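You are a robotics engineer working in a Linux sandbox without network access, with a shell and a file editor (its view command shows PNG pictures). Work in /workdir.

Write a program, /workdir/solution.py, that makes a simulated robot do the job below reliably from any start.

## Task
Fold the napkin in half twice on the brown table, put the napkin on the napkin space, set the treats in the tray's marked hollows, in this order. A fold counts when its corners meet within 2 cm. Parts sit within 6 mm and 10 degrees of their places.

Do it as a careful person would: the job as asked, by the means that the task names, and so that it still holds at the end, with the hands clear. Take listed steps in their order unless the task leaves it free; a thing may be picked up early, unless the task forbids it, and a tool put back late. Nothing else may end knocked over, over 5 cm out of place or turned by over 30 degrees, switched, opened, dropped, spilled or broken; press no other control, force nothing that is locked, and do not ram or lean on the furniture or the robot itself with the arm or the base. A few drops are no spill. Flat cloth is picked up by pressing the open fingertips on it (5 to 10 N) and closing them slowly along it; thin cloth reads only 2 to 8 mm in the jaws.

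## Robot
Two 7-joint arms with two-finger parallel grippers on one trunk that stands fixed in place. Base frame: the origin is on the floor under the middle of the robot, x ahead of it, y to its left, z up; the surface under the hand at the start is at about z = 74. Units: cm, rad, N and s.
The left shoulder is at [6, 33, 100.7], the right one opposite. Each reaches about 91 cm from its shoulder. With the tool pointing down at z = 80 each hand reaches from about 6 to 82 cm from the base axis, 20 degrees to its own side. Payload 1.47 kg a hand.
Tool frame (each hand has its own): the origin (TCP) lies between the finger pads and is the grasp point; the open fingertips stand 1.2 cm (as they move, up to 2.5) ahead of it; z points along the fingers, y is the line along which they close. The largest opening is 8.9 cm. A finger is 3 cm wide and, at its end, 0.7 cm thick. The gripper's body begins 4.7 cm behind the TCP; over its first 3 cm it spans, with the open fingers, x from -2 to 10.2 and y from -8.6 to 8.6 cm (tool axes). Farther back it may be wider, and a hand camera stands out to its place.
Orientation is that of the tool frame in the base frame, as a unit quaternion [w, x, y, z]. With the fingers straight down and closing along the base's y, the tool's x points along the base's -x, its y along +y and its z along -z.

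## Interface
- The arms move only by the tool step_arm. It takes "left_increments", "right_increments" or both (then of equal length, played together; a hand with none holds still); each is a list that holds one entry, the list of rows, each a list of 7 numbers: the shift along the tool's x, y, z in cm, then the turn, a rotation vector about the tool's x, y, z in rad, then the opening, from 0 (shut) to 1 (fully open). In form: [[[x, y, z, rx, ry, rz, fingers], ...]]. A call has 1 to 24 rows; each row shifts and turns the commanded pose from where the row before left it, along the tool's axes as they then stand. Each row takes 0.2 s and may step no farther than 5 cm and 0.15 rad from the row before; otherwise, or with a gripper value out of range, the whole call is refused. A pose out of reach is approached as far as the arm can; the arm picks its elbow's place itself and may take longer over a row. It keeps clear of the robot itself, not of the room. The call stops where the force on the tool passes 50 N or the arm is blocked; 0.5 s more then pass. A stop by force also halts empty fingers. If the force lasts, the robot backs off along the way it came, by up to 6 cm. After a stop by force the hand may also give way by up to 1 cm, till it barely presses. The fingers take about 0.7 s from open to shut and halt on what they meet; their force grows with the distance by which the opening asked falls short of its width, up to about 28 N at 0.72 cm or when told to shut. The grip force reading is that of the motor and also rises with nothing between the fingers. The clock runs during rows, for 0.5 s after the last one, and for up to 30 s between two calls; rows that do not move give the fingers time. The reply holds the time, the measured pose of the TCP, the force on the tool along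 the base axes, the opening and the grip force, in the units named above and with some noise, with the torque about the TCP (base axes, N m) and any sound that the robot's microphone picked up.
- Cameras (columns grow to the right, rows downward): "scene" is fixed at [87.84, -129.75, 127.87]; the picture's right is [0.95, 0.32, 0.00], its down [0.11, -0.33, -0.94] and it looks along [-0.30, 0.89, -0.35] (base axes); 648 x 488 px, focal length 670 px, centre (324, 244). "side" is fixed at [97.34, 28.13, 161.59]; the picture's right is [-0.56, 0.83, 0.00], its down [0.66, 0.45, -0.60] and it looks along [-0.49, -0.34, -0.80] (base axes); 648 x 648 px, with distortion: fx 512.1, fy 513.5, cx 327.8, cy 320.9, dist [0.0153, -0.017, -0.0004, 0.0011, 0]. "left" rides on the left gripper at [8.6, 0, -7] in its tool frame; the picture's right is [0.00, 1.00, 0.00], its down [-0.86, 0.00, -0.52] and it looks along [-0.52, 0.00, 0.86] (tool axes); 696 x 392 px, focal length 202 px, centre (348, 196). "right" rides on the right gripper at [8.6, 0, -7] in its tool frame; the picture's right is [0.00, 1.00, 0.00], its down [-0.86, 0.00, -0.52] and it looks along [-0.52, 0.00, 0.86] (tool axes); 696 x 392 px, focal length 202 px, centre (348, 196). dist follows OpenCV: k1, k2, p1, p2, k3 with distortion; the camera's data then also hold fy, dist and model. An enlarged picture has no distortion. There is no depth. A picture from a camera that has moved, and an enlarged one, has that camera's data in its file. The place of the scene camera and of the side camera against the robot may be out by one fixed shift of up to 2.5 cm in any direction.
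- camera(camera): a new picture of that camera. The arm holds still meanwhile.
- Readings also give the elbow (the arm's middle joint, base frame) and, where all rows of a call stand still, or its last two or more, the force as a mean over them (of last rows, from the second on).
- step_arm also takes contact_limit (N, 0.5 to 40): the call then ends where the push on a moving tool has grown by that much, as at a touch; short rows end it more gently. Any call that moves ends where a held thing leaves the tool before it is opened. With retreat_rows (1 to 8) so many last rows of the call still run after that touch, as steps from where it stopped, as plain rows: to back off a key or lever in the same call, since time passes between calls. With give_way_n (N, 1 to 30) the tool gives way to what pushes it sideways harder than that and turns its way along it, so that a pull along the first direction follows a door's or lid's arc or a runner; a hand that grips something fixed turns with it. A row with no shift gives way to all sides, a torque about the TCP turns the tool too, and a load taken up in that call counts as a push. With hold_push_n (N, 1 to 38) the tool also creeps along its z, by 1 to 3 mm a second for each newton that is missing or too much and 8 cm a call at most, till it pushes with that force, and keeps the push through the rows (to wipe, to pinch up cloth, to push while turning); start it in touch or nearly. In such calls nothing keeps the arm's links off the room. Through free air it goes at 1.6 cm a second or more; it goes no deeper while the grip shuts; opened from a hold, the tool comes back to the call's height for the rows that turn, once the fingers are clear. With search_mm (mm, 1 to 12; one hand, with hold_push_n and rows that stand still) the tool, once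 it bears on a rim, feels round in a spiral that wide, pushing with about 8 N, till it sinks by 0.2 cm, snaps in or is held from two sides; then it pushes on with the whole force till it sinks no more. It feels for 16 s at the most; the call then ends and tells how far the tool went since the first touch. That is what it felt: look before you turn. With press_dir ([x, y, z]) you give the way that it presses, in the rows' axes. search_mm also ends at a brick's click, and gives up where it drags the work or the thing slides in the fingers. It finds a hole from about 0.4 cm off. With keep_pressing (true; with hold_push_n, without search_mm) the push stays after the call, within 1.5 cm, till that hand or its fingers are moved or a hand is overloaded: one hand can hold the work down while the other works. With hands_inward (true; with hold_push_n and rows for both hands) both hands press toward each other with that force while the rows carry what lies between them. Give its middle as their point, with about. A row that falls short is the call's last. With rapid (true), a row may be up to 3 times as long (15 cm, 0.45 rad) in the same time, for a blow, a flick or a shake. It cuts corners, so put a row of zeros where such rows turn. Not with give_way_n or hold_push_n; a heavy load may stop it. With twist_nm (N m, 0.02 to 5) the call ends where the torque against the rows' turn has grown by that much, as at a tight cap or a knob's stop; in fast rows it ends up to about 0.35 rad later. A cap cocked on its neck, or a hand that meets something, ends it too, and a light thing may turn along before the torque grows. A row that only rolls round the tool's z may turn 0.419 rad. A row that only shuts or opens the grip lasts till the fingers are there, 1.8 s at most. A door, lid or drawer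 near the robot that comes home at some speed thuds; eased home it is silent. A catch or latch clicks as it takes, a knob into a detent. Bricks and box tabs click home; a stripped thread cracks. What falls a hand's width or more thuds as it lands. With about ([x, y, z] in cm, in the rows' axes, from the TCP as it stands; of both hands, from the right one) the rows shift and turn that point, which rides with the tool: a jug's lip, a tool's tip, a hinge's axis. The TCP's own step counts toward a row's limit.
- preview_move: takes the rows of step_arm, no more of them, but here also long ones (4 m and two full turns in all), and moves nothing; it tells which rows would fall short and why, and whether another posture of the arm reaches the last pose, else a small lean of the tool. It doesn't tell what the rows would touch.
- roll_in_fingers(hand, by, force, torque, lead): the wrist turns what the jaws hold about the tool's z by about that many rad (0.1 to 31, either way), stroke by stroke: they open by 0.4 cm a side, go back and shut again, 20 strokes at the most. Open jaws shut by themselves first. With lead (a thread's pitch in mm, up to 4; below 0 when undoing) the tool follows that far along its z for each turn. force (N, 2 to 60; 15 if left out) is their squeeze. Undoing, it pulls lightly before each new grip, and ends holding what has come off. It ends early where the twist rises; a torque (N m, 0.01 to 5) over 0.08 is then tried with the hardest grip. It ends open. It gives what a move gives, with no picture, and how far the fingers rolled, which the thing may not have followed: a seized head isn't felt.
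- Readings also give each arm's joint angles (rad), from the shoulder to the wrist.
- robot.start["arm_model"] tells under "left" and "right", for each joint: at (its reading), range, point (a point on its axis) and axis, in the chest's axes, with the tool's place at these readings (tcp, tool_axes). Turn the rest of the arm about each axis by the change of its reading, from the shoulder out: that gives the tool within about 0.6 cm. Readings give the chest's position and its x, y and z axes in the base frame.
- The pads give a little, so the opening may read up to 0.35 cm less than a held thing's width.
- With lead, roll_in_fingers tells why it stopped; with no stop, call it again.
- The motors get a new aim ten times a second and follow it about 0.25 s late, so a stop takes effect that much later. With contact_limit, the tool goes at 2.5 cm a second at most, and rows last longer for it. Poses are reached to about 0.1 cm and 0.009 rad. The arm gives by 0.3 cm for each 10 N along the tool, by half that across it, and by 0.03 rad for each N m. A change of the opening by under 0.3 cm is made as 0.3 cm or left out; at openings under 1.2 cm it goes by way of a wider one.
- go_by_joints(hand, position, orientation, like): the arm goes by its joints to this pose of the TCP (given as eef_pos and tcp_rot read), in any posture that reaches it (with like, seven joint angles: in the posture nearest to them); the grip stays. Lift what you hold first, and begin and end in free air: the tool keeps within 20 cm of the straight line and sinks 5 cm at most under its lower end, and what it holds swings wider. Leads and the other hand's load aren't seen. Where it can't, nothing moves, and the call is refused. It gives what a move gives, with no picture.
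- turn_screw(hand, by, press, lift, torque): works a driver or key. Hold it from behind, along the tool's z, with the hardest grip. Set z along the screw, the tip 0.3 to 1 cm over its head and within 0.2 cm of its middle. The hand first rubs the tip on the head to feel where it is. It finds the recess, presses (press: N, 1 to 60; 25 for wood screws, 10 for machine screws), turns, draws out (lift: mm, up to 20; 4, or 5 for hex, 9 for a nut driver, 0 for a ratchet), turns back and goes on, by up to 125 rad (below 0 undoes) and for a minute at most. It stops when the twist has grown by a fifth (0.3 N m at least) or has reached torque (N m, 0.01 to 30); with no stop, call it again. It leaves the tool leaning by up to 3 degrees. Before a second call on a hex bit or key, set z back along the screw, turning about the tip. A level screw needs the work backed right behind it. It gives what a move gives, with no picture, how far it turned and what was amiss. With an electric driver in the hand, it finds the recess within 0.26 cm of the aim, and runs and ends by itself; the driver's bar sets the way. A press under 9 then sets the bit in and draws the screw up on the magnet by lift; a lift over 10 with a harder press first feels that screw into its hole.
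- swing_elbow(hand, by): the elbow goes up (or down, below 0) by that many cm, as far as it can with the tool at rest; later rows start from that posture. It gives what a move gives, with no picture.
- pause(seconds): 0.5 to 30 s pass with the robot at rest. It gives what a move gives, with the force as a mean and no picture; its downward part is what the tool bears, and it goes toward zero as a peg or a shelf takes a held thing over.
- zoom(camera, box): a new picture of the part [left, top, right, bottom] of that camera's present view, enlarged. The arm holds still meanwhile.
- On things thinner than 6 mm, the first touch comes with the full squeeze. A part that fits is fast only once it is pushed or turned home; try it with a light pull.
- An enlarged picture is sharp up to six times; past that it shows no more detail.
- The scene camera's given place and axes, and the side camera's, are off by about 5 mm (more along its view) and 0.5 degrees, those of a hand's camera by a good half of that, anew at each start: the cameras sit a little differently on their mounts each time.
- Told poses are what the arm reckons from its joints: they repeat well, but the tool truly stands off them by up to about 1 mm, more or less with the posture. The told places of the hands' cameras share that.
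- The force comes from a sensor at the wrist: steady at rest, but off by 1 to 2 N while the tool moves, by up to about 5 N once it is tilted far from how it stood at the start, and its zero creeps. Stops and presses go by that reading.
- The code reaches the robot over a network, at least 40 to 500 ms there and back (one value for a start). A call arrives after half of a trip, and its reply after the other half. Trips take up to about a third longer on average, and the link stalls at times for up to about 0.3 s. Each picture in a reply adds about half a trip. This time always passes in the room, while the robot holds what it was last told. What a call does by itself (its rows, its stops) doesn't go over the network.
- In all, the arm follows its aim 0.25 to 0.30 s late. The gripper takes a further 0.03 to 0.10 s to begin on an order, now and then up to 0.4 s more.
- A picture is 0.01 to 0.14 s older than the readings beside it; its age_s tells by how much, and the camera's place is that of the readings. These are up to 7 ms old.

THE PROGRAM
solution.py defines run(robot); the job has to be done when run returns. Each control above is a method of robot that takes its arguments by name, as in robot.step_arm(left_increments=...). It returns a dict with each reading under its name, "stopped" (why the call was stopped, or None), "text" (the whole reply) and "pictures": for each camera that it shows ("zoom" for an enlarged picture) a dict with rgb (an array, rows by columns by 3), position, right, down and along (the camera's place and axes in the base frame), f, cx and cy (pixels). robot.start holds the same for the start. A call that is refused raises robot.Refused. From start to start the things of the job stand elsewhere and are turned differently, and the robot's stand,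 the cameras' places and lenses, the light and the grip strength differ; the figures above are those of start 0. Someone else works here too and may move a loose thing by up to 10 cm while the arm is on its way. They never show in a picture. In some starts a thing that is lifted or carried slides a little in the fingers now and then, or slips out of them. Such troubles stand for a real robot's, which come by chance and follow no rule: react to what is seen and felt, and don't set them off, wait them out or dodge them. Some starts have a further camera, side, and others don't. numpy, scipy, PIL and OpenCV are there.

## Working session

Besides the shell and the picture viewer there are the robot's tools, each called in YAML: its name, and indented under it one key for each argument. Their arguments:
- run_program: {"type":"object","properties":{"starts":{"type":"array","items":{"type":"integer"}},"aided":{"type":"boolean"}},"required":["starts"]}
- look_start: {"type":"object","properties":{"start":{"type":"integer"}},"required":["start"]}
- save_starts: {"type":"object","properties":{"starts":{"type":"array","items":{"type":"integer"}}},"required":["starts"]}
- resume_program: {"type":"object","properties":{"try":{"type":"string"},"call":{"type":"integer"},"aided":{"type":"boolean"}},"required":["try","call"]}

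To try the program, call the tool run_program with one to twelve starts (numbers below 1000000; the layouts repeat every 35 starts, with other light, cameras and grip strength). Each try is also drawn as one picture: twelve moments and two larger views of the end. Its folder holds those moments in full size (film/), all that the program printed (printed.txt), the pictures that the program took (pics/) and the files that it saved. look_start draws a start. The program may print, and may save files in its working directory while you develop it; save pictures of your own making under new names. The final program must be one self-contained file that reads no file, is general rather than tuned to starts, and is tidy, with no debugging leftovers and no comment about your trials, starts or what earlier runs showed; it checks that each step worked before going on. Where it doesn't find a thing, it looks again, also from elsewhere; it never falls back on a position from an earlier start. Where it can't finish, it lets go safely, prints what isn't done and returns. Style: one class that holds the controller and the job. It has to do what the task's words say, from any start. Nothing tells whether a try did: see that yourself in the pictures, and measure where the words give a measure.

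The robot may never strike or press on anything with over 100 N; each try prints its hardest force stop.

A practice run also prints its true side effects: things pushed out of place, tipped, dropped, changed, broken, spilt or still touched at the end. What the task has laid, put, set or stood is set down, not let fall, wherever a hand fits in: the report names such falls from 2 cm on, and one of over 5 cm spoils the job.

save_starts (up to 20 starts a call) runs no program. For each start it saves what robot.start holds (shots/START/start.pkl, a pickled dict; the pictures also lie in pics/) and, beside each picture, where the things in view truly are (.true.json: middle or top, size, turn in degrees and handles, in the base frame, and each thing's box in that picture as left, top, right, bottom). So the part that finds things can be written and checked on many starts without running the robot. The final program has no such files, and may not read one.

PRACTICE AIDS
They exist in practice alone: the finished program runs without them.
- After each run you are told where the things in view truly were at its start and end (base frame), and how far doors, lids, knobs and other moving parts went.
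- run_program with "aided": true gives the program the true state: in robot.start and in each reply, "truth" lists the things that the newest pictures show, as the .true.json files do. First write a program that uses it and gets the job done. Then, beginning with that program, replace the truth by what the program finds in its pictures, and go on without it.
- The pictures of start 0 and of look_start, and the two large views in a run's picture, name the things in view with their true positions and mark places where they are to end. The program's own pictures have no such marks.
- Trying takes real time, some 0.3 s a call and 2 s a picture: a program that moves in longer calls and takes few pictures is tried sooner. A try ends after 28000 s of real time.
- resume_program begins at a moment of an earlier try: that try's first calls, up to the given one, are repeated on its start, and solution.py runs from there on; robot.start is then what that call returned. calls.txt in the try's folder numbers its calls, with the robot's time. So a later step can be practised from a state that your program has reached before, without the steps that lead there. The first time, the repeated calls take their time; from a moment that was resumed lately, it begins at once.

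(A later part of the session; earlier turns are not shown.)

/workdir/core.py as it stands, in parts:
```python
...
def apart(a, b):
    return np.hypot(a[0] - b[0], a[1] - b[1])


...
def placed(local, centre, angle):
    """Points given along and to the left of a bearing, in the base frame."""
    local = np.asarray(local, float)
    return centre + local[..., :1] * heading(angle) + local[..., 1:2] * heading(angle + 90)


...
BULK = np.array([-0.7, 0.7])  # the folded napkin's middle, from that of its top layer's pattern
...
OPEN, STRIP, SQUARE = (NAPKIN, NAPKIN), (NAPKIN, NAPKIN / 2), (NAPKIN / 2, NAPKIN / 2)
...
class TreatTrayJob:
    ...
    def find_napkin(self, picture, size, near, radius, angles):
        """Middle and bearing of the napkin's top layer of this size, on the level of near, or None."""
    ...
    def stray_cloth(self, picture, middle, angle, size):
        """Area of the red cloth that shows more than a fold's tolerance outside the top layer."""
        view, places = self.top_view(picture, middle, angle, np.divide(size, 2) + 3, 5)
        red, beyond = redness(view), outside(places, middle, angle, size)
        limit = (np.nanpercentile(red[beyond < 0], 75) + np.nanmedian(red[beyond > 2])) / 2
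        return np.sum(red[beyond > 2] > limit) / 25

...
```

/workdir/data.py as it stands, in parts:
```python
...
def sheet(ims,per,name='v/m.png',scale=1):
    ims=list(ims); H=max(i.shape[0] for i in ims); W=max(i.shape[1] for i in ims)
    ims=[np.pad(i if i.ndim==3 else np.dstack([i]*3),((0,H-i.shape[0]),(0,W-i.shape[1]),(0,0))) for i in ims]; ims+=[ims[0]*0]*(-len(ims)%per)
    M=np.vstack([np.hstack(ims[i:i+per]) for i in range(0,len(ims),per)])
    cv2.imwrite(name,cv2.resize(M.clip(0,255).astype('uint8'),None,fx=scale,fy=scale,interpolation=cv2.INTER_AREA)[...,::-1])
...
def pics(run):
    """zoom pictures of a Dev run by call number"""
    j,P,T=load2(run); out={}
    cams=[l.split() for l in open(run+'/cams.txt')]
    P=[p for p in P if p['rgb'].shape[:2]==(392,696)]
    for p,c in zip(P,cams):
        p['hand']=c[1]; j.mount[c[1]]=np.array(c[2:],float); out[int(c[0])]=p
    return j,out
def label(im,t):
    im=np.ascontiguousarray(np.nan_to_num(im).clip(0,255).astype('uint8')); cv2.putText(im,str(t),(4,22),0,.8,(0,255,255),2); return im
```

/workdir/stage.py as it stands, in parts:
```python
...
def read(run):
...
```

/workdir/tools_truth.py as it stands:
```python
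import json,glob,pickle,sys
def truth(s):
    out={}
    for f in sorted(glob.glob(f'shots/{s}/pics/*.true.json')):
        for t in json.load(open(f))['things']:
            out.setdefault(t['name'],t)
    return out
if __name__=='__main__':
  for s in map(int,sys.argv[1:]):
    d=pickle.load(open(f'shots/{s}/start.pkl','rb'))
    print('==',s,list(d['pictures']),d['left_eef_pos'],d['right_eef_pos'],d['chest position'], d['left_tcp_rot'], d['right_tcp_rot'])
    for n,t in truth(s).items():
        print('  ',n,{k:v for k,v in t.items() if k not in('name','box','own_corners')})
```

View /workdir/v/m.png

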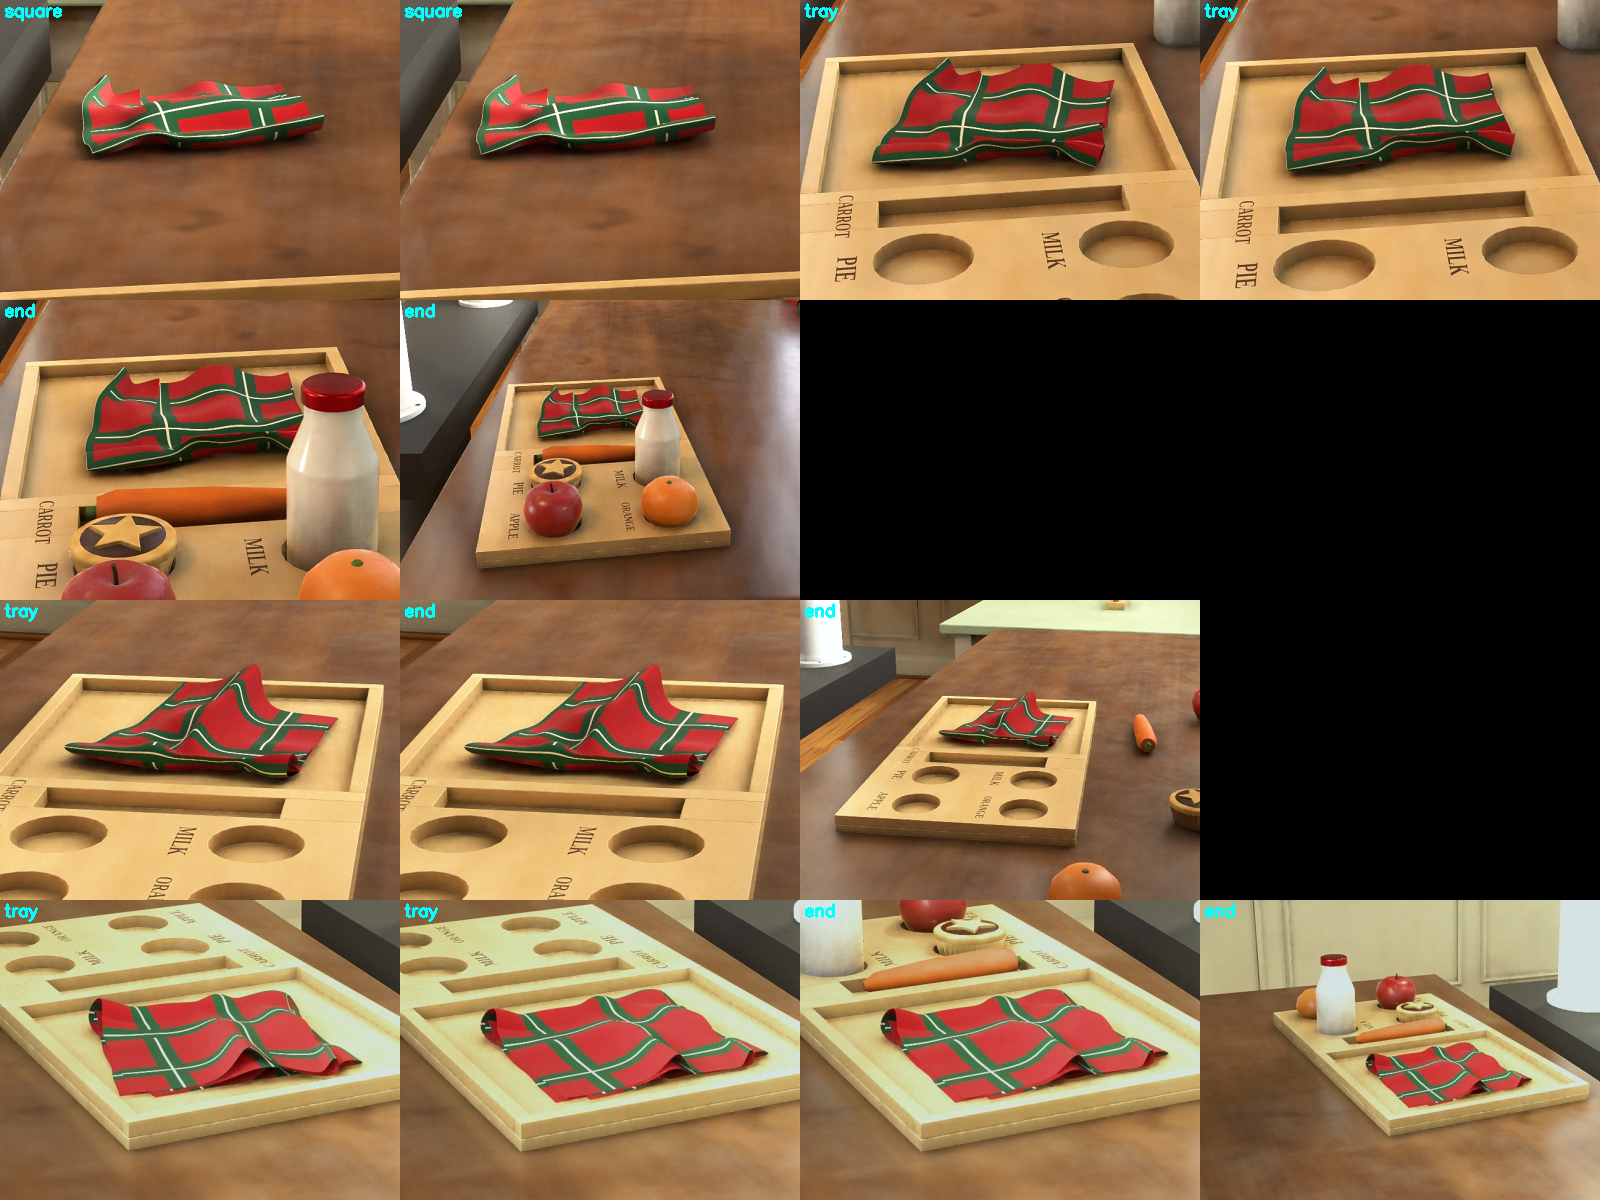

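```bash
cd /workdir; cat > ms.py <<'E'
import sys,glob,re,numpy as np
np.set_printoptions(precision=2,suppress=True,linewidth=220,floatmode='fixed',sign=' ')
M=np.array([[.5,-.5,-.5,.5],[1,0,0,-1],[0,1,-1,0]])
def modes(al,ac): return np.r_[M@al,M@ac]
def load(p):
  out=[]
  for r in sorted(glob.glob(f'runs/{p}*')):
    t=open(r+'/log.txt').read(); S=[]
    for tag,g,al,ac,z,top,a in re.findall(r'CLOTH (\S+) gap ([\d.]+) along \[(.*?)\] across \[(.*?)\] z \[(.*?)\] top (\S+) .*? at \[.*?\] (\S+)',t):
        al,ac=(np.array(x.split(),float) for x in(al,ac))
        S.append((tag,float(g),modes(al,ac),float(top),float(a),al,ac))
    sq=[s for s in S if s[0]=='square']; tr=[s for s in S if s[0]=='tray']; st=[s for s in S if s[0]=='strip']
    if sq and tr and len(re.findall(' pinch ',t))==2: out.append(dict(r=r[5:],var=re.findall(r' VAR (.*)',t)[0],strip=st[-1],sq=sq[0],slid=sq[-1],tray=tr[0],end=tr[-1],nip='nip' in ' '.join(re.findall(r' scoop .*',t)),w=re.findall(r' scoop (\S+)',t)[-1]))
  return out
if __name__=='__main__':
  print('modes: along U-L,0-3,1-2 | across U-L,0-3,1-2')
  A=[]
  for p in sys.argv[1:]:
    D=[d for d in load(p) if not d['nip']]; A+=D
    for d in D: print(d['r'][9:],'%-10s'%d['var'][:10],'sq %.1f'%d['sq'][1],d['sq'][2],'top %.1f'%d['sq'][3],'| drag',d['tray'][2]-d['slid'][2],'top %.1f>%.1f'%(d['slid'][3],d['tray'][3]),'turn %.0f'%(d['tray'][4]-d['slid'][4]),d['w'],'end %.1f'%d['end'][1])
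    X=np.array([d['tray'][2]-d['slid'][2] for d in D]); print(p,'drag mean',X.mean(0),'sd',X.std(0))
  for k in 'sq','slid','tray','end':
    X=np.array([d[k][2] for d in A]); print(k,'mean',X.mean(0),'sd',X.std(0),'gap %.2f'%np.mean([d[k][1] for d in A]))
E
python ms.py 065 066 067 068
```

```text
modes: along U-L,0-3,1-2 | across U-L,0-3,1-2
2417 2          sq 1.1 [ 0.40 -0.20 -0.20  0.55 -0.10 -0.40] top 75.6 | drag [-0.15  0.10  0.20  0.60  0.10  0.50] top 75.7>76.3 turn -2 0.23 end 1.0
2421 6          sq 0.7 [-0.05  0.00 -0.70  0.30  0.00  0.20] top 76.3 | drag [ 0.10  0.10  0.30  0.05  0.20  0.30] top 75.7>76.3 turn -2 0.20 end 0.8
2424 9          sq 1.1 [-0.45 -0.60 -0.30  0.05  0.00 -0.10] top 75.8 | drag [ 0.30  0.10  0.10  0.40  0.10  0.50] top 75.8>76.4 turn 0 0.24 end 1.3
2425 10         sq 1.0 [-0.30 -0.40 -0.20  0.25 -0.10 -0.20] top 75.4 | drag [ 0.15 -0.10  0.60  0.30  0.00  0.80] top 75.4>76.4 turn 4 0.27 end 1.8
2426 11         sq 0.6 [ 0.05  0.20 -0.10  0.20  0.20 -0.40] top 77.2 | drag [-0.05  0.40  0.50  0.20  0.00  0.40] top 77.5>78.0 turn 0 0.25 end 1.0
2427 12         sq 1.8 [-0.10 -0.60 -0.80  1.20  0.20  0.40] top 76.3 | drag [ 0.40 -0.00  0.40  0.70 -0.00  0.60] top 75.6>76.5 turn -2 0.20 end 2.6
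2430 15         sq 1.5 [-0.50  0.00 -0.20  1.35  0.00  0.10] top 76.5 | drag [-0.40 -0.10  0.70  0.05  0.10  0.40] top 75.7>76.6 turn -4 0.21 end 1.8
2439 24         sq 0.9 [ 0.00 -0.60 -0.60  0.05 -0.10 -0.60] top 76.3 | drag [ 0.45 -0.20  0.50  0.95  0.10  1.20] top 75.9>76.7 turn -2 0.36 end 1.8
2441 26         sq 0.7 [-0.40 -0.10 -0.10 -0.45 -0.20 -0.10] top 76.2 | drag [-0.15  0.10  0.60  0.45  0.00  0.50] top 76.3>77.0 turn -2 0.29 end 0.7
2442 27         sq 0.9 [-0.45 -0.10  0.20  0.30 -0.40  0.20] top 76.6 | drag [ 0.25  0.10  0.40  0.40  0.20  0.60] top 76.6>77.4 turn 0 0.28 end 1.5
065 drag mean [ 0.09  0.05  0.43  0.41  0.08  0.58] sd [ 0.26  0.16  0.18  0.27  0.07  0.24]
2520 2.00 0.28  sq 1.0 [ 0.45 -0.20  0.10  0.45 -0.30  0.20] top 75.6 | drag [ 0.00  0.30 -0.10  0.05  0.20  0.30] top 75.8>76.5 turn -4 0.18 end 1.5
2533 2.00 0.28  sq 0.6 [-0.30 -0.50 -0.10  0.15  0.10  0.00] top 76.1 | drag [-0.75  0.00  0.30  0.15  0.20  0.30] top 75.8>76.6 turn -0 0.23 end 1.4
2559 3.40 0.28  sq 1.0 [ 0.15 -0.30 -0.80 -0.40  0.20 -0.60] top 76.5 | drag [-0.15 -0.10  0.20 -0.00 -0.10  0.10] top 75.9>76.6 turn -4 0.36 end 1.0
2577 3.40 0.28  sq 1.6 [-0.95 -0.20  0.50 -0.80 -0.20 -0.20] top 76.0 | drag [-0.35  0.00  0.70  0.15  0.20  0.70] top 76.4>76.7 turn -4 0.20 end 2.1
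2597 2.00 0.42  sq 0.9 [-0.40  0.10 -0.50 -0.15  0.70 -0.20] top 75.5 | drag [ 0.05 -0.10  0.20  0.40 -0.10  0.30] top 76.1>76.9 turn -2 0.25 end 1.1
2602 2.00 0.42  sq 1.2 [-0.60 -0.40  0.00 -0.65 -0.40 -0.10] top 76.6 | drag [-0.25  0.40  0.70 -0.35  0.30  0.60] top 76.9>76.6 turn -2 0.24 end 1.8
2618 2.00 0.42  sq 1.5 [-0.20 -0.50 -1.30  0.10  0.10 -0.90] top 76.7 | drag [ 0.20  0.60  0.60  0.15  0.40  0.30] top 76.8>77.2 turn 2 0.24 end 0.9
2628 3.40 0.42  sq 1.3 [ 0.00 -0.50 -0.50  0.75 -0.10 -0.80] top 76.2 | drag [ 0.15 -0.30  0.40  0.35 -0.10  1.00] top 76.7>77.3 turn -8 0.37 end 1.4
2649 3.40 0.42  sq 0.6 [-0.40  0.00 -0.40  0.10  0.00  0.00] top 76.1 | drag [-0.10  0.10  0.30  0.05 -0.10  0.00] top 75.8>76.6 turn -6 0.23 end 0.6
2654 3.40 0.42  sq 0.9 [-0.35 -0.40 -0.50 -0.30  0.40 -0.60] top 76.8 | drag [ 0.10 -0.00  0.60  0.45  0.00  0.70] top 77.7>78.2 turn -4 0.22 end 0.8
066 drag mean [-0.11  0.09  0.39  0.14  0.09  0.43] sd [ 0.27  0.25  0.25  0.22  0.18  0.29]
2660 scoop      sq 1.5 [ 0.15  0.30 -0.40 -0.25  0.10  0.00] top 76.3 | drag [ 0.30  0.30  0.70  0.40  0.10  0.70] top 75.6>76.3 turn -6 0.20 end 1.4
2664 scoop      sq 1.7 [ 0.20 -1.20 -1.20  0.10 -0.60 -1.00] top 76.9 | drag [ 0.10 -0.20  0.40  0.15  0.30  0.60] top 76.8>77.8 turn -8 0.21 end 1.6
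2669 scoop      sq 1.0 [-0.55 -0.10  0.20 -0.35  0.10  0.00] top 76.2 | drag [ 0.65 -0.70  0.80  0.95 -0.60  0.50] top 75.7>76.7 turn -6 0.20 end 1.8
2681 scoop      sq 0.7 [-0.15 -0.30 -0.60  0.30 -0.30 -0.30] top 76.2 | drag [ 0.05  0.10  0.20 -0.05  0.10  0.20] top 75.6>76.6 turn -4 0.25 end 0.5
2682 scoop      sq 0.8 [-0.20  0.30 -0.30  0.35  0.70  0.20] top 77.2 | drag [-0.30 -0.10  0.10 -0.05  0.00  0.10] top 76.6>77.0 turn -6 0.27 end 0.7
067 drag mean [ 0.16 -0.12  0.44  0.28 -0.02  0.42] sd [ 0.31  0.34  0.27  0.37  0.31  0.23]
2736 6          sq 0.5 [-0.20 -0.20 -0.40 -0.15  0.30  0.00] top 76.2 | drag [ 0.00  0.10  0.50  0.10  0.40  0.40] top 75.5>76.3 turn -8 0.24 end 0.7
2738 8          sq 1.2 [ 0.20 -0.80 -0.60 -0.05 -0.50 -0.60] top 76.8 | drag [ 0.25  0.60  0.50  0.60  0.10  0.90] top 76.3>77.1 turn -10 0.20 end 1.2
2740 10         sq 0.8 [-0.15 -0.70 -0.60  0.20 -0.10 -0.70] top 76.6 | drag [-0.15  0.30  0.40 -0.15  0.20  0.50] top 76.5>76.6 turn -2 0.24 end 0.4
2742 12         sq 1.0 [-0.60 -0.50  0.10 -0.40 -0.10 -0.10] top 76.2 | drag [ 0.90 -0.10  0.50  0.80 -0.40  0.20] top 75.8>76.9 turn -4 0.20 end 1.1
2748 18         sq 1.5 [ 0.30  0.00 -0.40  1.10  0.00 -0.60] top 76.0 | drag [ 0.15  0.10  0.60  0.45  1.00  0.70] top 75.5>77.2 turn -12 0.20 end 2.1
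2750 20         sq 0.9 [-0.15 -0.20 -0.70 -0.05  0.30 -0.60] top 75.9 | drag [-0.60  0.40  0.60  0.20  0.50  0.70] top 75.7>76.6 turn -4 0.21 end 0.9
2754 24         sq 1.3 [-0.85  0.10  0.80  0.05 -0.10  0.00] top 76.0 | drag [ 0.55  0.10  0.60  1.15  0.20 -0.10] top 75.7>78.4 turn 2 0.21 end 1.6
2755 25         sq 1.2 [-0.65 -0.70  0.40 -0.10 -0.20 -0.20] top 76.7 | drag [ 0.20  0.00  0.60  0.15  0.20  0.70] top 76.2>76.6 turn -6 0.32 end 1.3
2756 26         sq 1.2 [-0.20 -0.80 -0.20 -0.65 -0.20 -0.30] top 77.1 | drag [ 0.25  0.00  0.10  0.30  0.10  0.10] top 76.0>76.5 turn -10 0.24 end 1.0
2757 27         sq 1.2 [-0.10 -0.40 -0.40  0.95  0.30 -0.20] top 76.2 | drag [-0.00  0.20  0.00 -0.15  0.10 -0.00] top 75.6>76.9 turn -6 0.19 end 1.3
2760 30         sq 1.2 [ 0.45 -0.60 -0.50  0.35 -0.20 -0.50] top 75.9 | drag [ 0.10 -0.40  1.00  0.25 -0.20  0.90] top 75.8>76.7 turn -8 0.21 end 1.3
068 drag mean [ 0.15  0.12  0.49  0.34  0.20  0.45] sd [ 0.36  0.25  0.25  0.38  0.35  0.34]
sq mean [-0.19 -0.31 -0.31  0.12 -0.01 -0.25] sd [ 0.34  0.33  0.43  0.50  0.29  0.34] gap 1.07
slid mean [-0.08 -0.38 -0.30  0.21 -0.08 -0.16] sd [ 0.34  0.32  0.46  0.50  0.26  0.37] gap 1.06
tray mean [-0.01 -0.32  0.14  0.51  0.02  0.32] sd [ 0.43  0.42  0.53  0.58  0.32  0.40] gap 1.26
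end mean [-0.02 -0.33  0.10  0.51  0.01  0.32] sd [ 0.42  0.40  0.53  0.58  0.30  0.42] gap 1.27
```

```bash
cd /workdir; cat > ms2.py <<'E'
from ms import *
A=[d for p in sys.argv[1:] for d in load(p) if not d['nip']]
X=np.array([d['end'][2] for d in A]); C=np.cov(X.T); m=X.mean(0); print(np.corrcoef(X.T).round(1))
rng=np.random.default_rng(0); Z=rng.multivariate_normal(np.zeros(6),C,100000)
def tail(mean,Z=Z):
    Y=Z+mean; P=[]
    for o in 0,3:
        u,a,b=Y[:,o],Y[:,o+1],Y[:,o+2]; P.append(np.c_[u/2+a/2,-u/2+b/2,-u/2-b/2,u/2-a/2])
    P=np.stack(P,-1); g=np.sqrt((np.linalg.norm(P[:,:,None]-P[:,None],axis=-1).max((1,2)))**2+.04); return '%.3f mean %.2f'%(np.mean(g>2),g.mean())
print('now',tail(m)); print('no U-L',tail(m*[1,1,1,0,1,1])); print('U-L -.15',tail(m*[1,1,1,0,1,1]+[0,0,0,-.15,0,0])); print('+skew1',tail(m*[1,1,1,0,1,1]+[0,.22,-.22,0,0,0])); print('all',tail(m*0))
S=np.array([[d['strip'][5][0]-d['strip'][5][3],d['strip'][5][1]-d['strip'][5][2],d['strip'][6][0]-d['strip'][6][3],d['strip'][6][1]-d['strip'][6][2]] for d in A]); print('strip',S.mean(0),S.std(0))
Q=np.array([d['sq'][2] for d in A]); print(np.corrcoef(S.T,Q.T)[:4,4:].round(1))
E
python ms2.py 065 066 067 068; python ms2.py 066 067 068 | sed -n 7,12p;  python - <<'E'
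import cv2,numpy as np
rows=[]
for s,sel in ('2745',(0,1,2,3)),('2748',(0,1,2,3)),('2754',(0,1,2,3)):
    im=cv2.imread(f'/workdir/runs/068_start{s}/sheet.png'); cells=[im[y:y+300,x:x+400] for y in range(0,im.shape[0],300) for x in range(0,1600,400)]
    rows.append(np.hstack([cells[min(i,len(cells)-1)] for i in sel]))
cv2.imwrite('/workdir/v/m.png',np.vstack(rows))
E
```

```text
[[ 1.00 -0.20 -0.40  0.40 -0.10 -0.00]
 [-0.20  1.00  0.20 -0.10  0.60  0.00]
 [-0.40  0.20  1.00 -0.10 -0.30  0.40]
 [ 0.40 -0.10 -0.10  1.00  0.20  0.20]
 [-0.10  0.60 -0.30  0.20  1.00 -0.10]
 [-0.00  0.00  0.40  0.20 -0.10  1.00]]
now 0.073 mean 1.27
no U-L 0.035 mean 1.15
U-L -.15 0.037 mean 1.17
+skew1 0.030 mean 1.12
all 0.025 mean 1.08
strip [-0.02 -0.07 -0.20  0.13] [ 0.20  0.18  0.30  0.17]
[[ 0.40  0.50 -0.10 -0.10  0.20  0.00]
 [ 0.50 -0.20 -0.60  0.20  0.20 -0.30]
 [ 0.30 -0.10 -0.60  0.20  0.50 -0.10]
 [ 0.00 -0.40 -0.00  0.10 -0.20  0.10]]
now 0.051 mean 1.21
no U-L 0.039 mean 1.15
U-L -.15 0.044 mean 1.16
+skew1 0.033 mean 1.11
all 0.032 mean 1.09
strip [ 0.00 -0.05 -0.15  0.10] [ 0.20  0.18  0.29  0.16]
```

View /workdir/v/m.png

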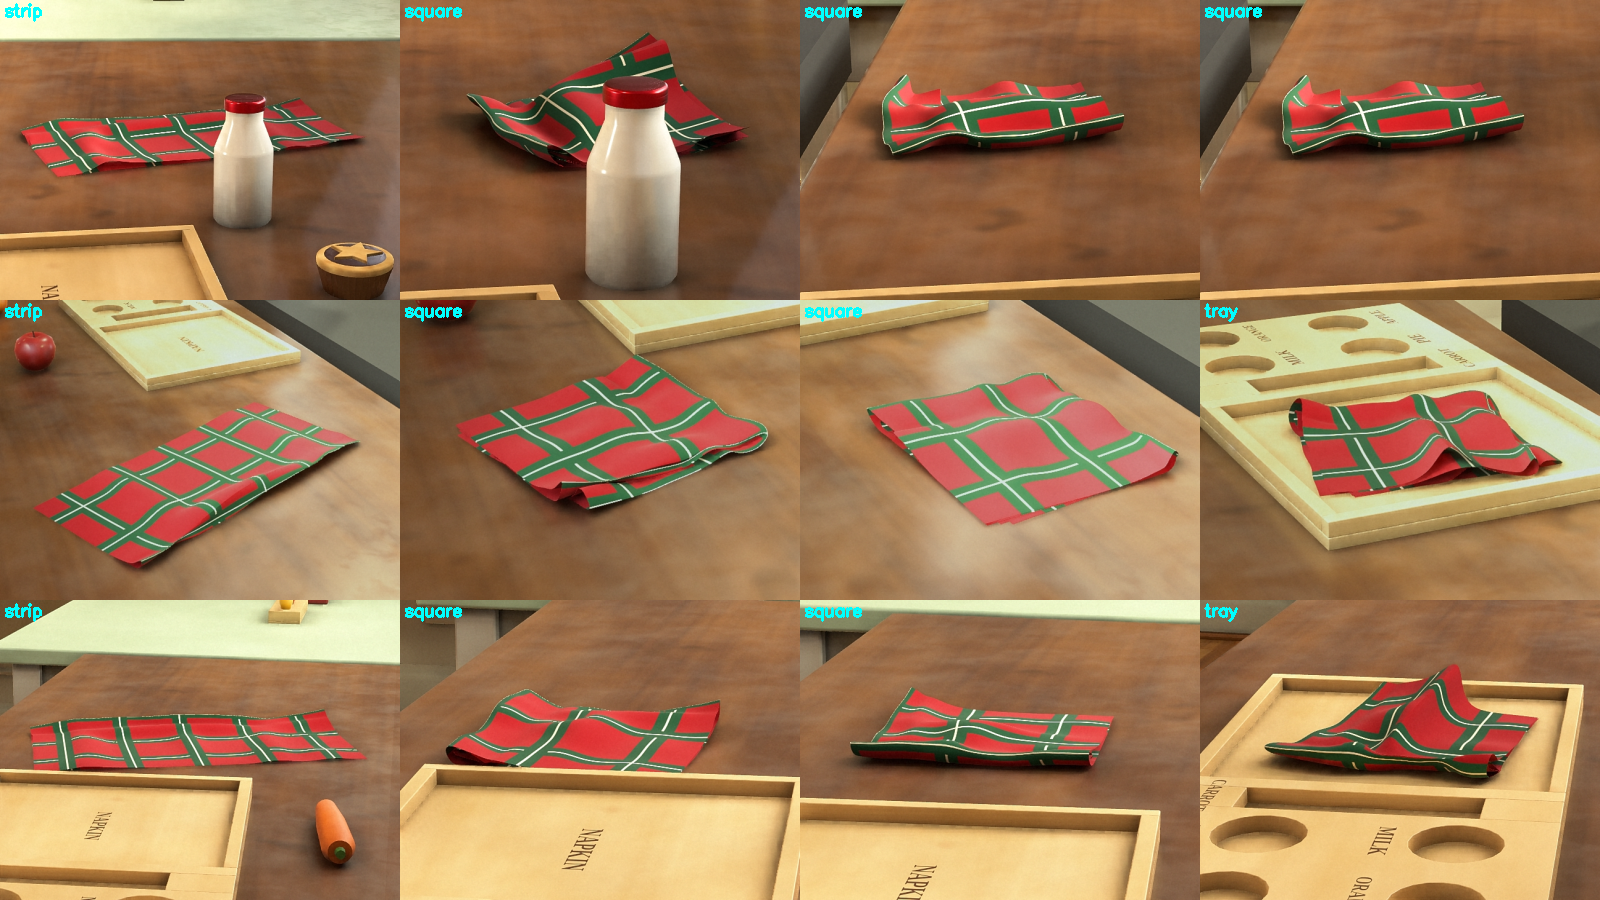

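```bash
cd /workdir; cat > t19.py <<'E'
import data,core,numpy as np,glob,re
from core import *
from multiprocessing import Pool
np.set_printoptions(precision=1,suppress=True)
def fit(j,p,near,radius,angles,size=SQUARE):
    o=[]; j.note=lambda *a:o.append(a); j.find_napkin(p,size,near,radius,angles); return o[-1][2:]
def one(r):
    t=open(r+'/log.txt').read(); j,P=data.pics(r); out=[]
    for n,tag,g,c,m,a in re.findall(r'(\d+)\|\d+ CLOTH (square|tray) gap (\S+) .*? ctr \[(.*?)\] at \[(.*?)\] (\S+)',t):
        c,m,a=np.array(c.split(),float),np.array(m.split(),float),float(a); ctr=placed(c[:2],m,a); p=P.get(int(n)-1)
        if p is None: continue
        near=placed(-BULK,ctr,a); res=[]
        for rad in 2.5,12:
            s,mm,aa=fit(j,p,near,rad,a+np.arange(-30,31,2.)); res.append((s,j.stray_cloth(p,mm,aa,SQUARE),apart(placed(BULK,mm,aa),ctr),aa-a))
        out.append((r[5:],n,tag,g,res))
    return out
if __name__=='__main__':
    R=sum(Pool(2).map(one,sorted(glob.glob('runs/06[5-8]*'))),[]); print(len(R))
    for x in R:
        if x[4][0][0]<.62 or x[4][0][1]>0.3 or x[4][1][2]>1: print(*x[:4],' | '.join('%.2f stray %.1f off %.1f %.0f'%y for y in x[4]))
E
time python t19.py
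```

```text
198
067_start2675 95 square 0.71 0.42 stray 0.0 off 2.2 0 | 0.45 stray 0.0 off 4.2 0
067_start2698 87 tray 1.91 0.61 stray 0.0 off 0.4 0 | 0.61 stray 0.0 off 0.4 0
067_start2704 87 tray 0.78 0.61 stray 0.0 off 0.5 0 | 0.61 stray 0.0 off 0.5 0
067_start2708 91 tray 1.25 0.47 stray 0.0 off 0.6 -6 | 0.47 stray 0.0 off 0.6 -6
067_start2710 95 square 1.11 0.42 stray 25.5 off 2.3 0 | 0.43 stray 13.5 off 4.1 0
067_start2715 93 tray 0.83 0.58 stray 0.0 off 0.7 0 | 0.58 stray 0.0 off 0.7 0
067_start2715 102 tray 0.73 0.58 stray 0.0 off 0.5 0 | 0.58 stray 0.0 off 0.5 0
068_start2745 92 square 1.51 0.59 stray 0.0 off 0.1 0 | 0.59 stray 0.0 off 0.1 0
068_start2745 95 square 1.51 0.60 stray 0.0 off 0.1 0 | 0.60 stray 0.0 off 0.1 0
068_start2745 106 square 1.85 0.61 stray 0.0 off 0.2 0 | 0.61 stray 0.0 off 0.2 0
068_start2745 117 tray 2.25 0.59 stray 0.0 off 0.2 0 | 0.59 stray 0.0 off 0.2 0
068_start2745 126 tray 2.15 0.58 stray 0.0 off 0.1 0 | 0.58 stray 0.0 off 0.1 0
068_start2748 116 tray 2.14 0.60 stray 0.0 off 0.1 0 | 0.60 stray 0.0 off 0.1 0
068_start2754 94 tray 1.58 0.45 stray 0.0 off 0.6 -16 | 0.49 stray 7.2 off 5.7 -16
real	1m15.568s
user	1m35.788s
sys	0m18.876s
```

```bash
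cd /workdir; awk -F'|' '$1>=213 && $1<=293' runs/068_start2750/log.txt | grep -vE "CLOTH|stem" | cut -c1-150; echo; awk -F'|' '$1>=170 && $1<=200' runs/068_start2756/log.txt | cut -c1-150; sed -n 172,192p runs/068_start2756/calls.txt | tr '\n' ';'; cat > pc.py <<'E'
import sys,data,cv2,numpy as np
pre=sys.argv[1]; per=int(sys.argv[2]); ims=[]; C={}
for a in sys.argv[3:]:
    s,ns=a.split(':')
    j,P=data.pics(f'runs/{pre}_start{s}')
    for n in ns.split(','):
        ks=[k for k in P if int(n.split('-')[0])<=k<=int(n.split('-')[-1])]
        for k in ks: ims.append(data.label(cv2.resize(P[k]['rgb'],(1600//per,900//per),interpolation=cv2.INTER_AREA),f'{s}:{k}'))
data.sheet(ims,per)
E
python pc.py 068 4 2750:218-276 2756:183-192
```

```text
213|410 down milk -0.02 4.71
218|418 tray 0.93 ([0.04 0.08 0.  ] 0.09)
218|418 sits milk ([ 0.09 -0.05  0.  ] -3.60)
218|418 sits apple ([ 0.08 -0.29  0.  ] -3.60)
218|418 sits pie ([ 0.16 -0.14  0.  ] 14.23)
234|447 STOPPED step_arm stopped in row 6 (right hand): the held thing left the tool; the commanded pose is now the measured one time_s: 446.8 | left_
266|498 STOPPED step_arm stopped in row 3 (right hand): the held thing left the tool; the commanded pose is now the measured one time_s: 497.8 | left_
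276|516 tray 0.77 ([ 0.05 -1.27  0.  ] 0.37)
278|520 tray 0.77 ([ 0.01 -0.    0.  ] -0.07)
280|526 down carrot 0.39 2.07
285|532 tray 0.92 ([-0.03  0.1   0.  ] 0.03)
285|532 sits carrot ([-0.67 -0.15  0.  ] -3.39)
285|532 sits milk ([ 0.12 -0.04  0.  ] -3.94)
285|532 sits apple ([ 0.1  -0.28  0.  ] -3.94)
285|532 sits pie ([ 0.16 -0.11  0.  ] 13.82)
287|535 tray 0.96 ([0.01 0.01 0.  ] 0.02)
287|535 sits carrot ([-0.02 -0.23  0.  ] -0.90)

185|379 tray 0.77 ([0.11 0.02 0.  ] 0.01)
187|382 down milk 2.68 4.56
191|388 tray 0.94 ([-0.1  -0.01  0.  ] -0.04)
191|388 sits milk None
191|388 sits carrot ([0.13 0.03 0.  ] 0.02)
191|388 sits apple ([-0.17 -0.15  0.  ] 1.43)
191|388 sits pie ([-0.21 -0.13  0.  ] 25.24)
193|390 tray 1.00 ([0.02 0.04 0.  ] 0.03)
193|390 sits milk None
195|392 tray 0.96 ([-0.05 -0.01  0.  ] 0.04)
195|392 sits milk None
172 352.4 s zoom;173 353.9 s step_arm;174 355.4 s go_by_joints;175 355.7 s zoom;176 358.1 s go_by_joints;177 358.3 s zoom;178 359.8 s go_by_joints;179 362.0 s step_arm;180 362.3 s zoom;181 367.0 s step_arm;182 370.0 s step_arm;183 375.6 s step_arm;184 379.3 s step_arm;185 379.6 s zoom;186 381.0 s step_arm;187 382.3 s step_arm;188 384.4 s step_arm;189 386.2 s step_arm;190 387.8 s go_by_joints;191 388.1 s zoom;192 390.2 s go_by_joints;
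```

View /workdir/v/m.png

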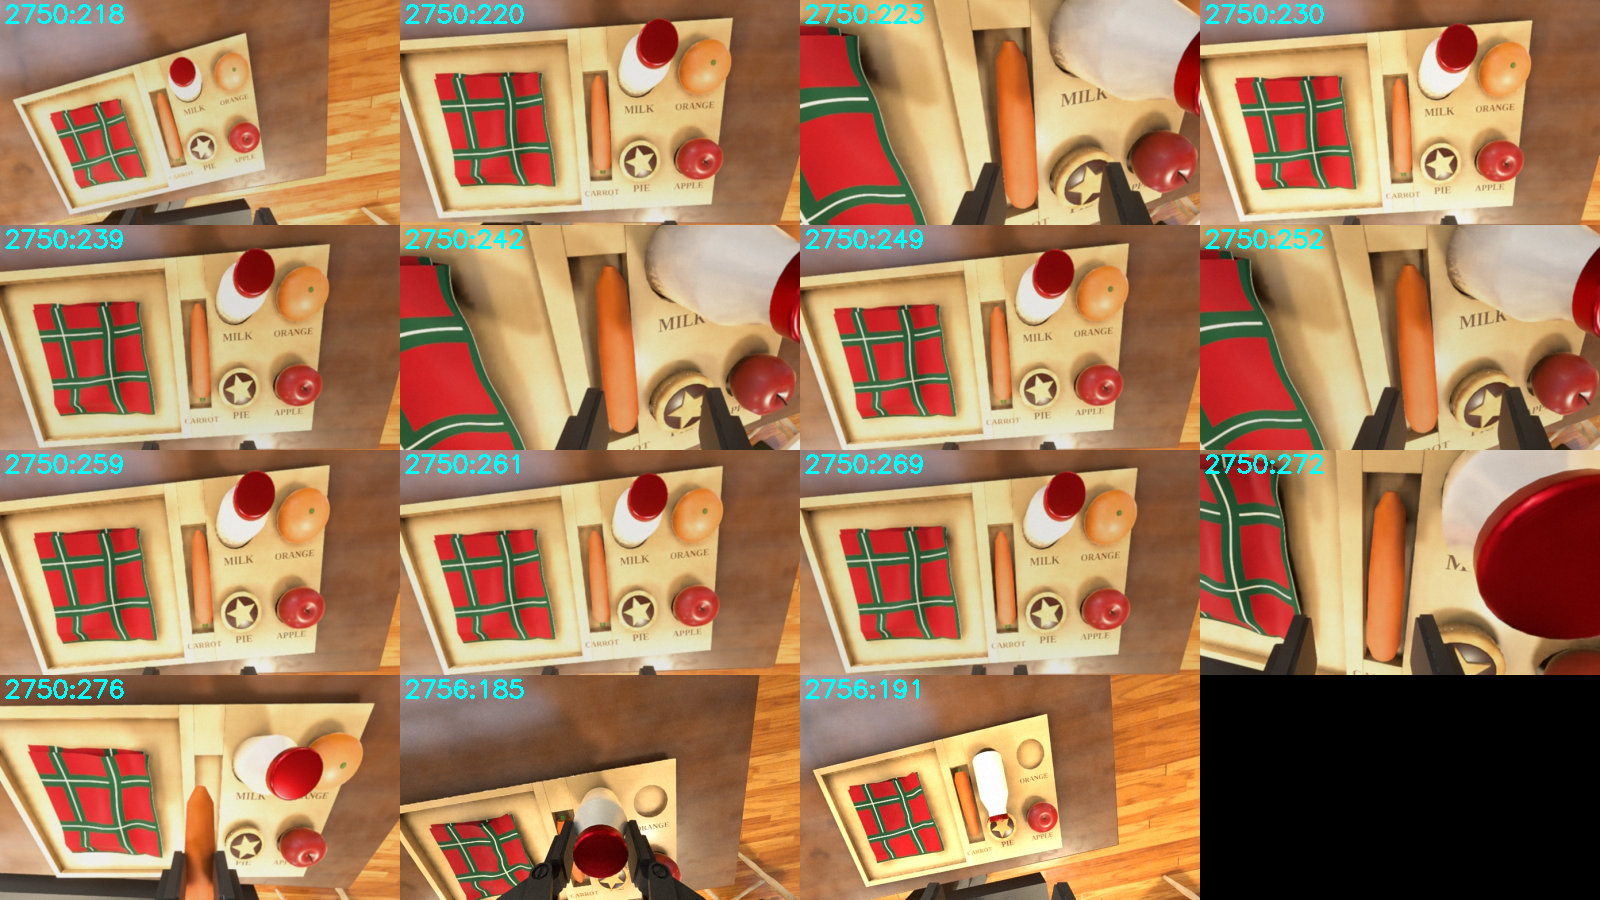

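```bash
cd /workdir; for d in runs/065* runs/068*; do echo $(basename $d | cut -c10-) $(grep -E "down carrot|sits carrot" $d/log.txt | cut -d' ' -f2- | sed 's/sits carrot//; s/down carrot/D/; s/ 0\. *\]/]/' | tr -s ' ' | tr '\n' ' ' | cut -c1-190) "|" $(grep -o "car [0-9.]* z[0-9.]*" $d/printed.txt); done; python - <<'E'
import json,glob
d=json.load(open(glob.glob('/workdir/shots/0/pics/*scene.true.json')[0]))
for t in (d if isinstance(d,list) else d.get('things',d)):
    print({k:v for k,v in t.items() if k not in('box','own_corners')})
E
```

```text
2416 | car 38.44 z75.1
2417 D 0.00 2.30 ([0.07 0.13] -2.14) ([0.08 0.13] -2.18) ([0.1 0.11] -2.13) ([0.08 0.12] -2.15) ([0.08 0.12] -2.00) | car 0.31 z75.9
2421 D -0.10 2.38 ([-0.02 0.13 ] -0.14) ([-0.04 0.13 ] -0.09) ([-0.04 0.12 ] -0.21) ([-0.03 0.13 ] -0.22) ([-0.02 0.11 ] -0.12) | car 0.09 z75.9
2424 D -0.14 2.36 ([0.22 0.04] -0.19) ([0.22 0.05] -0.17) ([0.23 0.05] -0.24) ([0.23 0.06] -0.27) ([0.22 0.07] -0.17) | car 0.22 z75.9
2425 D -0.11 2.35 ([0.12 0.04] -0.26) ([0.12 0.04] -0.32) ([0.12 0.04] -0.29) ([0.14 0.06] -0.25) ([0.14 0.06] -0.23) | car 0.23 z75.9
2426 D -0.13 2.30 ([0.33 0.15] -0.70) ([0.32 0.15] -0.79) ([0.34 0.14] -0.84) ([0.33 0.15] -0.77) ([0.33 0.15] -0.74) | car 0.41 z75.9
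2427 D -0.13 2.35 ([0.18 0.17] -0.31) ([0.19 0.17] -0.38) ([0.19 0.18] -0.31) ([0.18 0.19] -0.23) ([0.18 0.19] -0.31) | car 0.14 z75.9
2430 D -0.12 2.32 ([-0.11 0.11 ] -0.48) ([-0.12 0.13 ] -0.60) ([-0.12 0.12 ] -0.66) ([-0.12 0.13 ] -0.64) ([-0.13 0.14 ] -0.61) | car 0.11 z75.9
2436 | car 31.36 z75.1
2439 D -0.10 2.32 ([-0.3 0.19 ] 0.17) ([-0.29 0.2 ] 0.11) ([-0.28 0.19 ] 0.11) ([-0.31 0.19 ] 0.25) ([-0.3 0.19 ] 0.21) | car 0.12 z75.9
2441 D -0.10 2.37 ([0.26 0.17] -0.93) ([0.26 0.18] -1.06) ([0.26 0.18] -1.02) ([0.26 0.19] -1.10) ([0.25 0.2 ] -0.90) | car 0.26 z75.9
2442 D -0.11 2.36 ([0.25 0.19] 1.21) ([0.27 0.19] 1.24) ([0.26 0.2 ] 1.17) ([0.27 0.2 ] 1.16) ([0.27 0.2 ] 1.19) | car 0.21 z76.0
2736 D -0.13 2.37 ([0.22 0.18] 0.27) ([0.2 0.17] 0.22) ([0.2 0.17] 0.16) ([0.21 0.16] 0.16) ([0.23 0.15] 0.40) | car 0.46 z76.0
2738 D -0.11 2.37 None ([0.23 0.15] -0.27) None ([0.24 0.15] -0.24) None ([0.24 0.16] -0.24) None ([0.24 0.16] -0.17) None ([0.23 0.18] -0.15) | car 0.25 z76.0
2740 D -0.11 2.35 ([ 0.22 -0.14 ] -0.32) ([ 0.23 -0.14 ] -0.33) ([ 0.24 -0.13 ] -0.32) ([ 0.25 -0.12 ] -0.38) ([ 0.25 -0.12 ] -0.37) | car 0.51 z75.9
2742 D -0.14 2.36 ([0.25 0.11] 0.72) ([0.24 0.12] 0.61) ([0.25 0.12] 0.71) ([0.26 0.13] 0.64) ([0.25 0.14] 0.76) | car 0.14 z75.9
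2745 D -0.12 2.32 ([-0.3 0.15 ] 0.01) ([-0.32 0.16 ] 0.07) ([-0.32 0.18 ] 0.07) ([-0.35 0.19 ] 0.11) ([-0.36 0.21 ] 0.40) ([-0.21 0.25 ] -0.21) ([-0.34 0.22 ] 0.07) ([-0.34 0.23 ] 0.25) | car 0.25 z75.9
2748 D -0.09 2.32 ([-0.08 0.33 ] 1.12) ([-0.16 0.31 ] 0.09) ([-0.14 0.34 ] 0.57) ([-0.06 0.39 ] 1.20) ([-0.11 0.24 ] 0.98) ([-0.14 0.33 ] 0.53) | car 0.12 z75.9
2750 D -0.09 2.39 ([-0.2 -0.14 ] -3.24) ([-0.19 -0.12 ] -3.13) ([-0.05 -0.13 ] -3.06) ([-1.01 -0.16 ] -3.44) ([ 0.45 -0.25 ] -0.33) ([ 0.42 -0.15 ] -1.44) D 0.39 2.07 ([-0.67 -0.15 ] -3.39 | car 0.30 z76.0
2754 | car 23.19 z75.1
2755 D -0.10 2.38 ([0.2 0.06] -0.00) ([0.21 0.06] -0.07) ([0.19 0.06] -0.09) ([0.19 0.06] 0.05) ([0.19 0.06] -0.02) | car 0.32 z76.0
2756 D -0.11 2.37 ([ 0.12 -0. ] 0.03) ([0.13 0.01] -0.05) ([0.13 0. ] -0.00) ([0.13 0.03] 0.02) ([0.14 0.02] 0.00) ([-0.08 -0.08 ] -0.51) | car 0.26 z75.9
2757 D -0.15 2.35 ([0.21 0.2 ] 0.67) ([0.21 0.18] 0.60) ([0.21 0.19] 0.57) ([0.21 0.2 ] 0.71) ([0.23 0.2 ] 0.74) ([0.24 0.2 ] 0.93) | car 0.22 z76.0
2760 D -0.10 2.37 ([0.04 0.04] -0.77) ([0.04 0.04] -0.85) ([0.05 0.05] -0.93) ([0.06 0.06] -0.88) ([0.03 0.05] -0.81) | car 0.11 z76.0
{'name': 'napkin', 'centre': [50.6, 17.4, 74.2], 'corners': [[34.2, 2.1, 74.0], [66.2, 1.2, 74.1], [66.8, 33.1, 74.0], [34.8, 33.3, 74.0]], 'top_z': 75.2, 'lies_open': 1.0}
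{'name': 'brown table', 'top': [66.0, -5.0, 74.0], 'size': [123.0, 68.0], 'yaw': -90.0}
{'name': 'napkin space', 'top': [47.1, -22.0, 74.8], 'size': [20.8, 20.8], 'yaw': -94.0}
{'name': 'wooden treat tray', 'centre': [46.5, -31.1, 74.9], 'size': [41.3, 23.0, 1.8], 'yaw': -94.0, 'tilt': 0, 'foot_top_z': [74.0, 75.8]}
{'name': 'small milk bottle', 'centre': [65.8, -58.3, 79.2], 'size': [4.8, 4.8, 10.4], 'yaw': 145.0, 'tilt': 0, 'foot_top_z': [74.0, 84.4]}
{'name': 'mince pie', 'centre': [78.4, -30.0, 75.4], 'size': [5.5, 5.5, 2.9], 'yaw': -69.0, 'tilt': 0, 'foot_top_z': [74.0, 76.9]}
{'name': 'small orange', 'centre': [68.8, -30.2, 76.2], 'size': [5.6, 5.6, 4.4], 'yaw': 134.0, 'tilt': 0, 'foot_top_z': [74.0, 78.4]}
{'name': 'small apple', 'centre': [78.0, -13.7, 76.4], 'size': [5.5, 5.5, 4.8], 'yaw': -91.0, 'tilt': 0, 'foot_top_z': [74.0, 78.8]}
{'name': 'carrot', 'centre': [64.8, -11.9, 75.1], 'size': [2.5, 2.5, 11.6], 'yaw': 25.0, 'tilt': 89, 'foot_top_z': [73.6, 76.7]}
```

```bash
cd /workdir; grep -H " down " runs/0[2-6]*/log.txt | awk '{print $1,$3,$4,$5}' | sed 's/runs.//; s/.log.txt:[0-9|]*//' | awk '$3>0.3' | tr '\n' ';'; echo; grep -h " down " runs/0[2-6]*/log.txt | wc -l; grep -H "left the tool" runs/0[2-6]*/log.txt | grep -c . ; grep -h " down milk" runs/0[4-6]*/log.txt | awk '{print $5}' | sort | uniq -c | tr '\n' ' '; python pc.py 068 3 2756:180,185,309,311 2757:180-330 >/dev/null; grep -n "down milk" runs/068_start27{57,55,38}/log.txt
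```

```text
020_start0 milk 0.48 stopped;020_start12 pie 0.93 stopped;020_start12 pie 0.54 stopped;020_start12 apple 1.01 stopped;020_start12 apple 0.63 stopped;020_start12 orange 1.16 stopped;020_start12 milk 1.00 stopped;023_start11 pie 0.52 5.28;023_start11 milk 1.02 4.76;023_start4 pie 8.84 5.18;023_start4 apple 2.24 5.06;023_start4 apple 8.85 5.31;023_start4 apple 0.60 5.44;023_start8 milk 0.77 4.73;031_start75 apple 0.36 5.32;031_start78 pie 0.41 5.20;031_start88 milk 0.34 4.72;045_start916 milk 1.48 4.75;045_start916 carrot 0.33 2.16;045_start919 milk 0.84 4.76;045_start919 apple 0.35 5.35;046_start963 milk 0.79 4.75;047_start983 pie 0.54 5.25;047_start989 milk 0.72 4.71;048_start1017 milk 0.73 4.79;048_start1019 orange 0.37 5.24;048_start1019 milk 0.63 4.76;048_start1023 milk 0.41 4.73;065_start2425 milk 0.82 4.72;065_start2427 pie 0.35 5.25;068_start2750 carrot 0.39 2.07;068_start2756 milk 2.68 4.56;
449
78
      1 4.35       1 4.56       4 4.71       7 4.72       7 4.73      13 4.75      11 4.76       3 4.77       6 4.79      12 4.80       3 4.81 runs/068_start2757/log.txt:64:205|386 down milk -0.32 4.35
runs/068_start2757/log.txt:83:291|528 down milk -0.01 4.81
runs/068_start2755/log.txt:62:193|389 down milk 0.07 4.79
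runs/068_start2738/log.txt:76:209|435 down milk 0.02 4.72
```

```bash
cd /workdir; grep -vE "napkin|stray|mark|CLOTH|HANG|led|expected|stem|sits (car|pie|app|ora)" runs/068_start2757/log.txt | cut -c1-140; python pc.py 068 4 2757:183-222
```

```text
0|0 VAR 27
24|39 tray 0.96 None
33|59 fetch right [50.76 -2.41 84.2 ] [13.86 -8.    0.  ] 13.95 0.00
41|76 plan 0.33 [ 49.67  18.17 110.95  34.22] 158
49|92 pinch ((left 0.16) (right 0.16))
51|99 SHORT {'left': array([-0.1, -0.1, -0.6]), 'right': array([-0. , -0.1, -0.6])} time_s: 99.4 | left_eef_pos: [68.61, 6.93, 91.55] | left
61|114 plan 0.19 [ 46.42   8.56 200.66  24.45] 99
70|143 pinch ((left 0.27) (right 0.19))
71|147 SHORT {'left': array([-0.1,  0. , -0.3]), 'right': array([-0.1, -0.1, -0.7])} time_s: 147.0 | left_eef_pos: [62.08, 20.5, 90.22] | le
83|170 tray 0.96 ([-0.01 -0.    0.  ] 0.02)
83|170 slide right 0.23 [56.28  9.68 74.  ] [-11.29   5.82   0.  ] 74.96
97|200 scoop 0.19
103|210 slide right 0.35 [ 46.8  -16.93  75.  ] [-0.9  0.1  0. ] 6.00
107|219 SHORT {'right': array([ 0.2, -0. , -0.6])} time_s: 218.6 | left_eef_pos: [42.01, 47.02, 110.67] | left_tcp_rot: [0.0, 0.985, 0.173, 
112|223 landed [0.25 0.45] dir 271.62 top 76.50
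124|250 tray 0.72 ([0.04 0.   0.  ] -0.12)
126|256 down carrot -0.15 2.35
131|262 tray 0.95 ([-0.03 -0.15  0.  ] 0.11)
143|283 tray 0.81 ([-0.07  0.12  0.  ] -0.18)
145|288 down pie 0.14 5.29
150|297 tray 0.90 ([ 0.08 -0.05  0.  ] 0.18)
164|317 STOPPED step_arm stopped in row 15 (right hand): the held thing left the tool; the commanded pose is now the measured one time_s: 31
180|342 tray 0.66 ([ 0.07 -0.05  0.  ] -0.02)
182|348 down orange 0.10 5.29
187|354 tray 0.92 ([-0.13  0.05  0.  ] 0.02)
203|381 tray 0.66 ([0.11 0.   0.  ] 0.13)
205|386 down milk -0.32 4.35
210|393 tray 0.90 ([-0.05 -0.03  0.  ] -0.11)
210|393 sits milk None
212|396 tray 0.95 ([-0.02  0.03  0.  ] -0.02)
212|396 sits milk None
214|397 tray 0.94 ([-0.    0.02  0.  ] 0.01)
214|397 sits milk None
233|417 upright 3.15 ((-108.23 -25.00) (-108.23 35.00))
253|453 upright 180 ()
258|463 fetch right [ 52.57 -41.34  77.7 ] [12.21 14.55 -1.3 ] 14.01 -58.91
265|478 upright 0.00 ((81.55 -30.00) (81.55 60.00))
279|503 tray 0.77 ([0.22 0.07 0.  ] -0.18)
289|522 tray 0.62 ([-0.18 -0.1   0.  ] 0.37)
291|528 down milk -0.01 4.81
296|534 tray 0.93 ([-0.01 -0.02  0.  ] -0.17)
296|534 sits milk ([0.08 0.03 0.  ] -1.64)
310|555 tray 0.56 ([-0.03 -0.1   0.  ] -0.02)
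312|561 down apple 0.13 5.37
317|567 tray 0.90 ([-0.01  0.11  0.  ] -0.02)
317|567 sits milk ([0.09 0.02 0.  ] -1.60)
```

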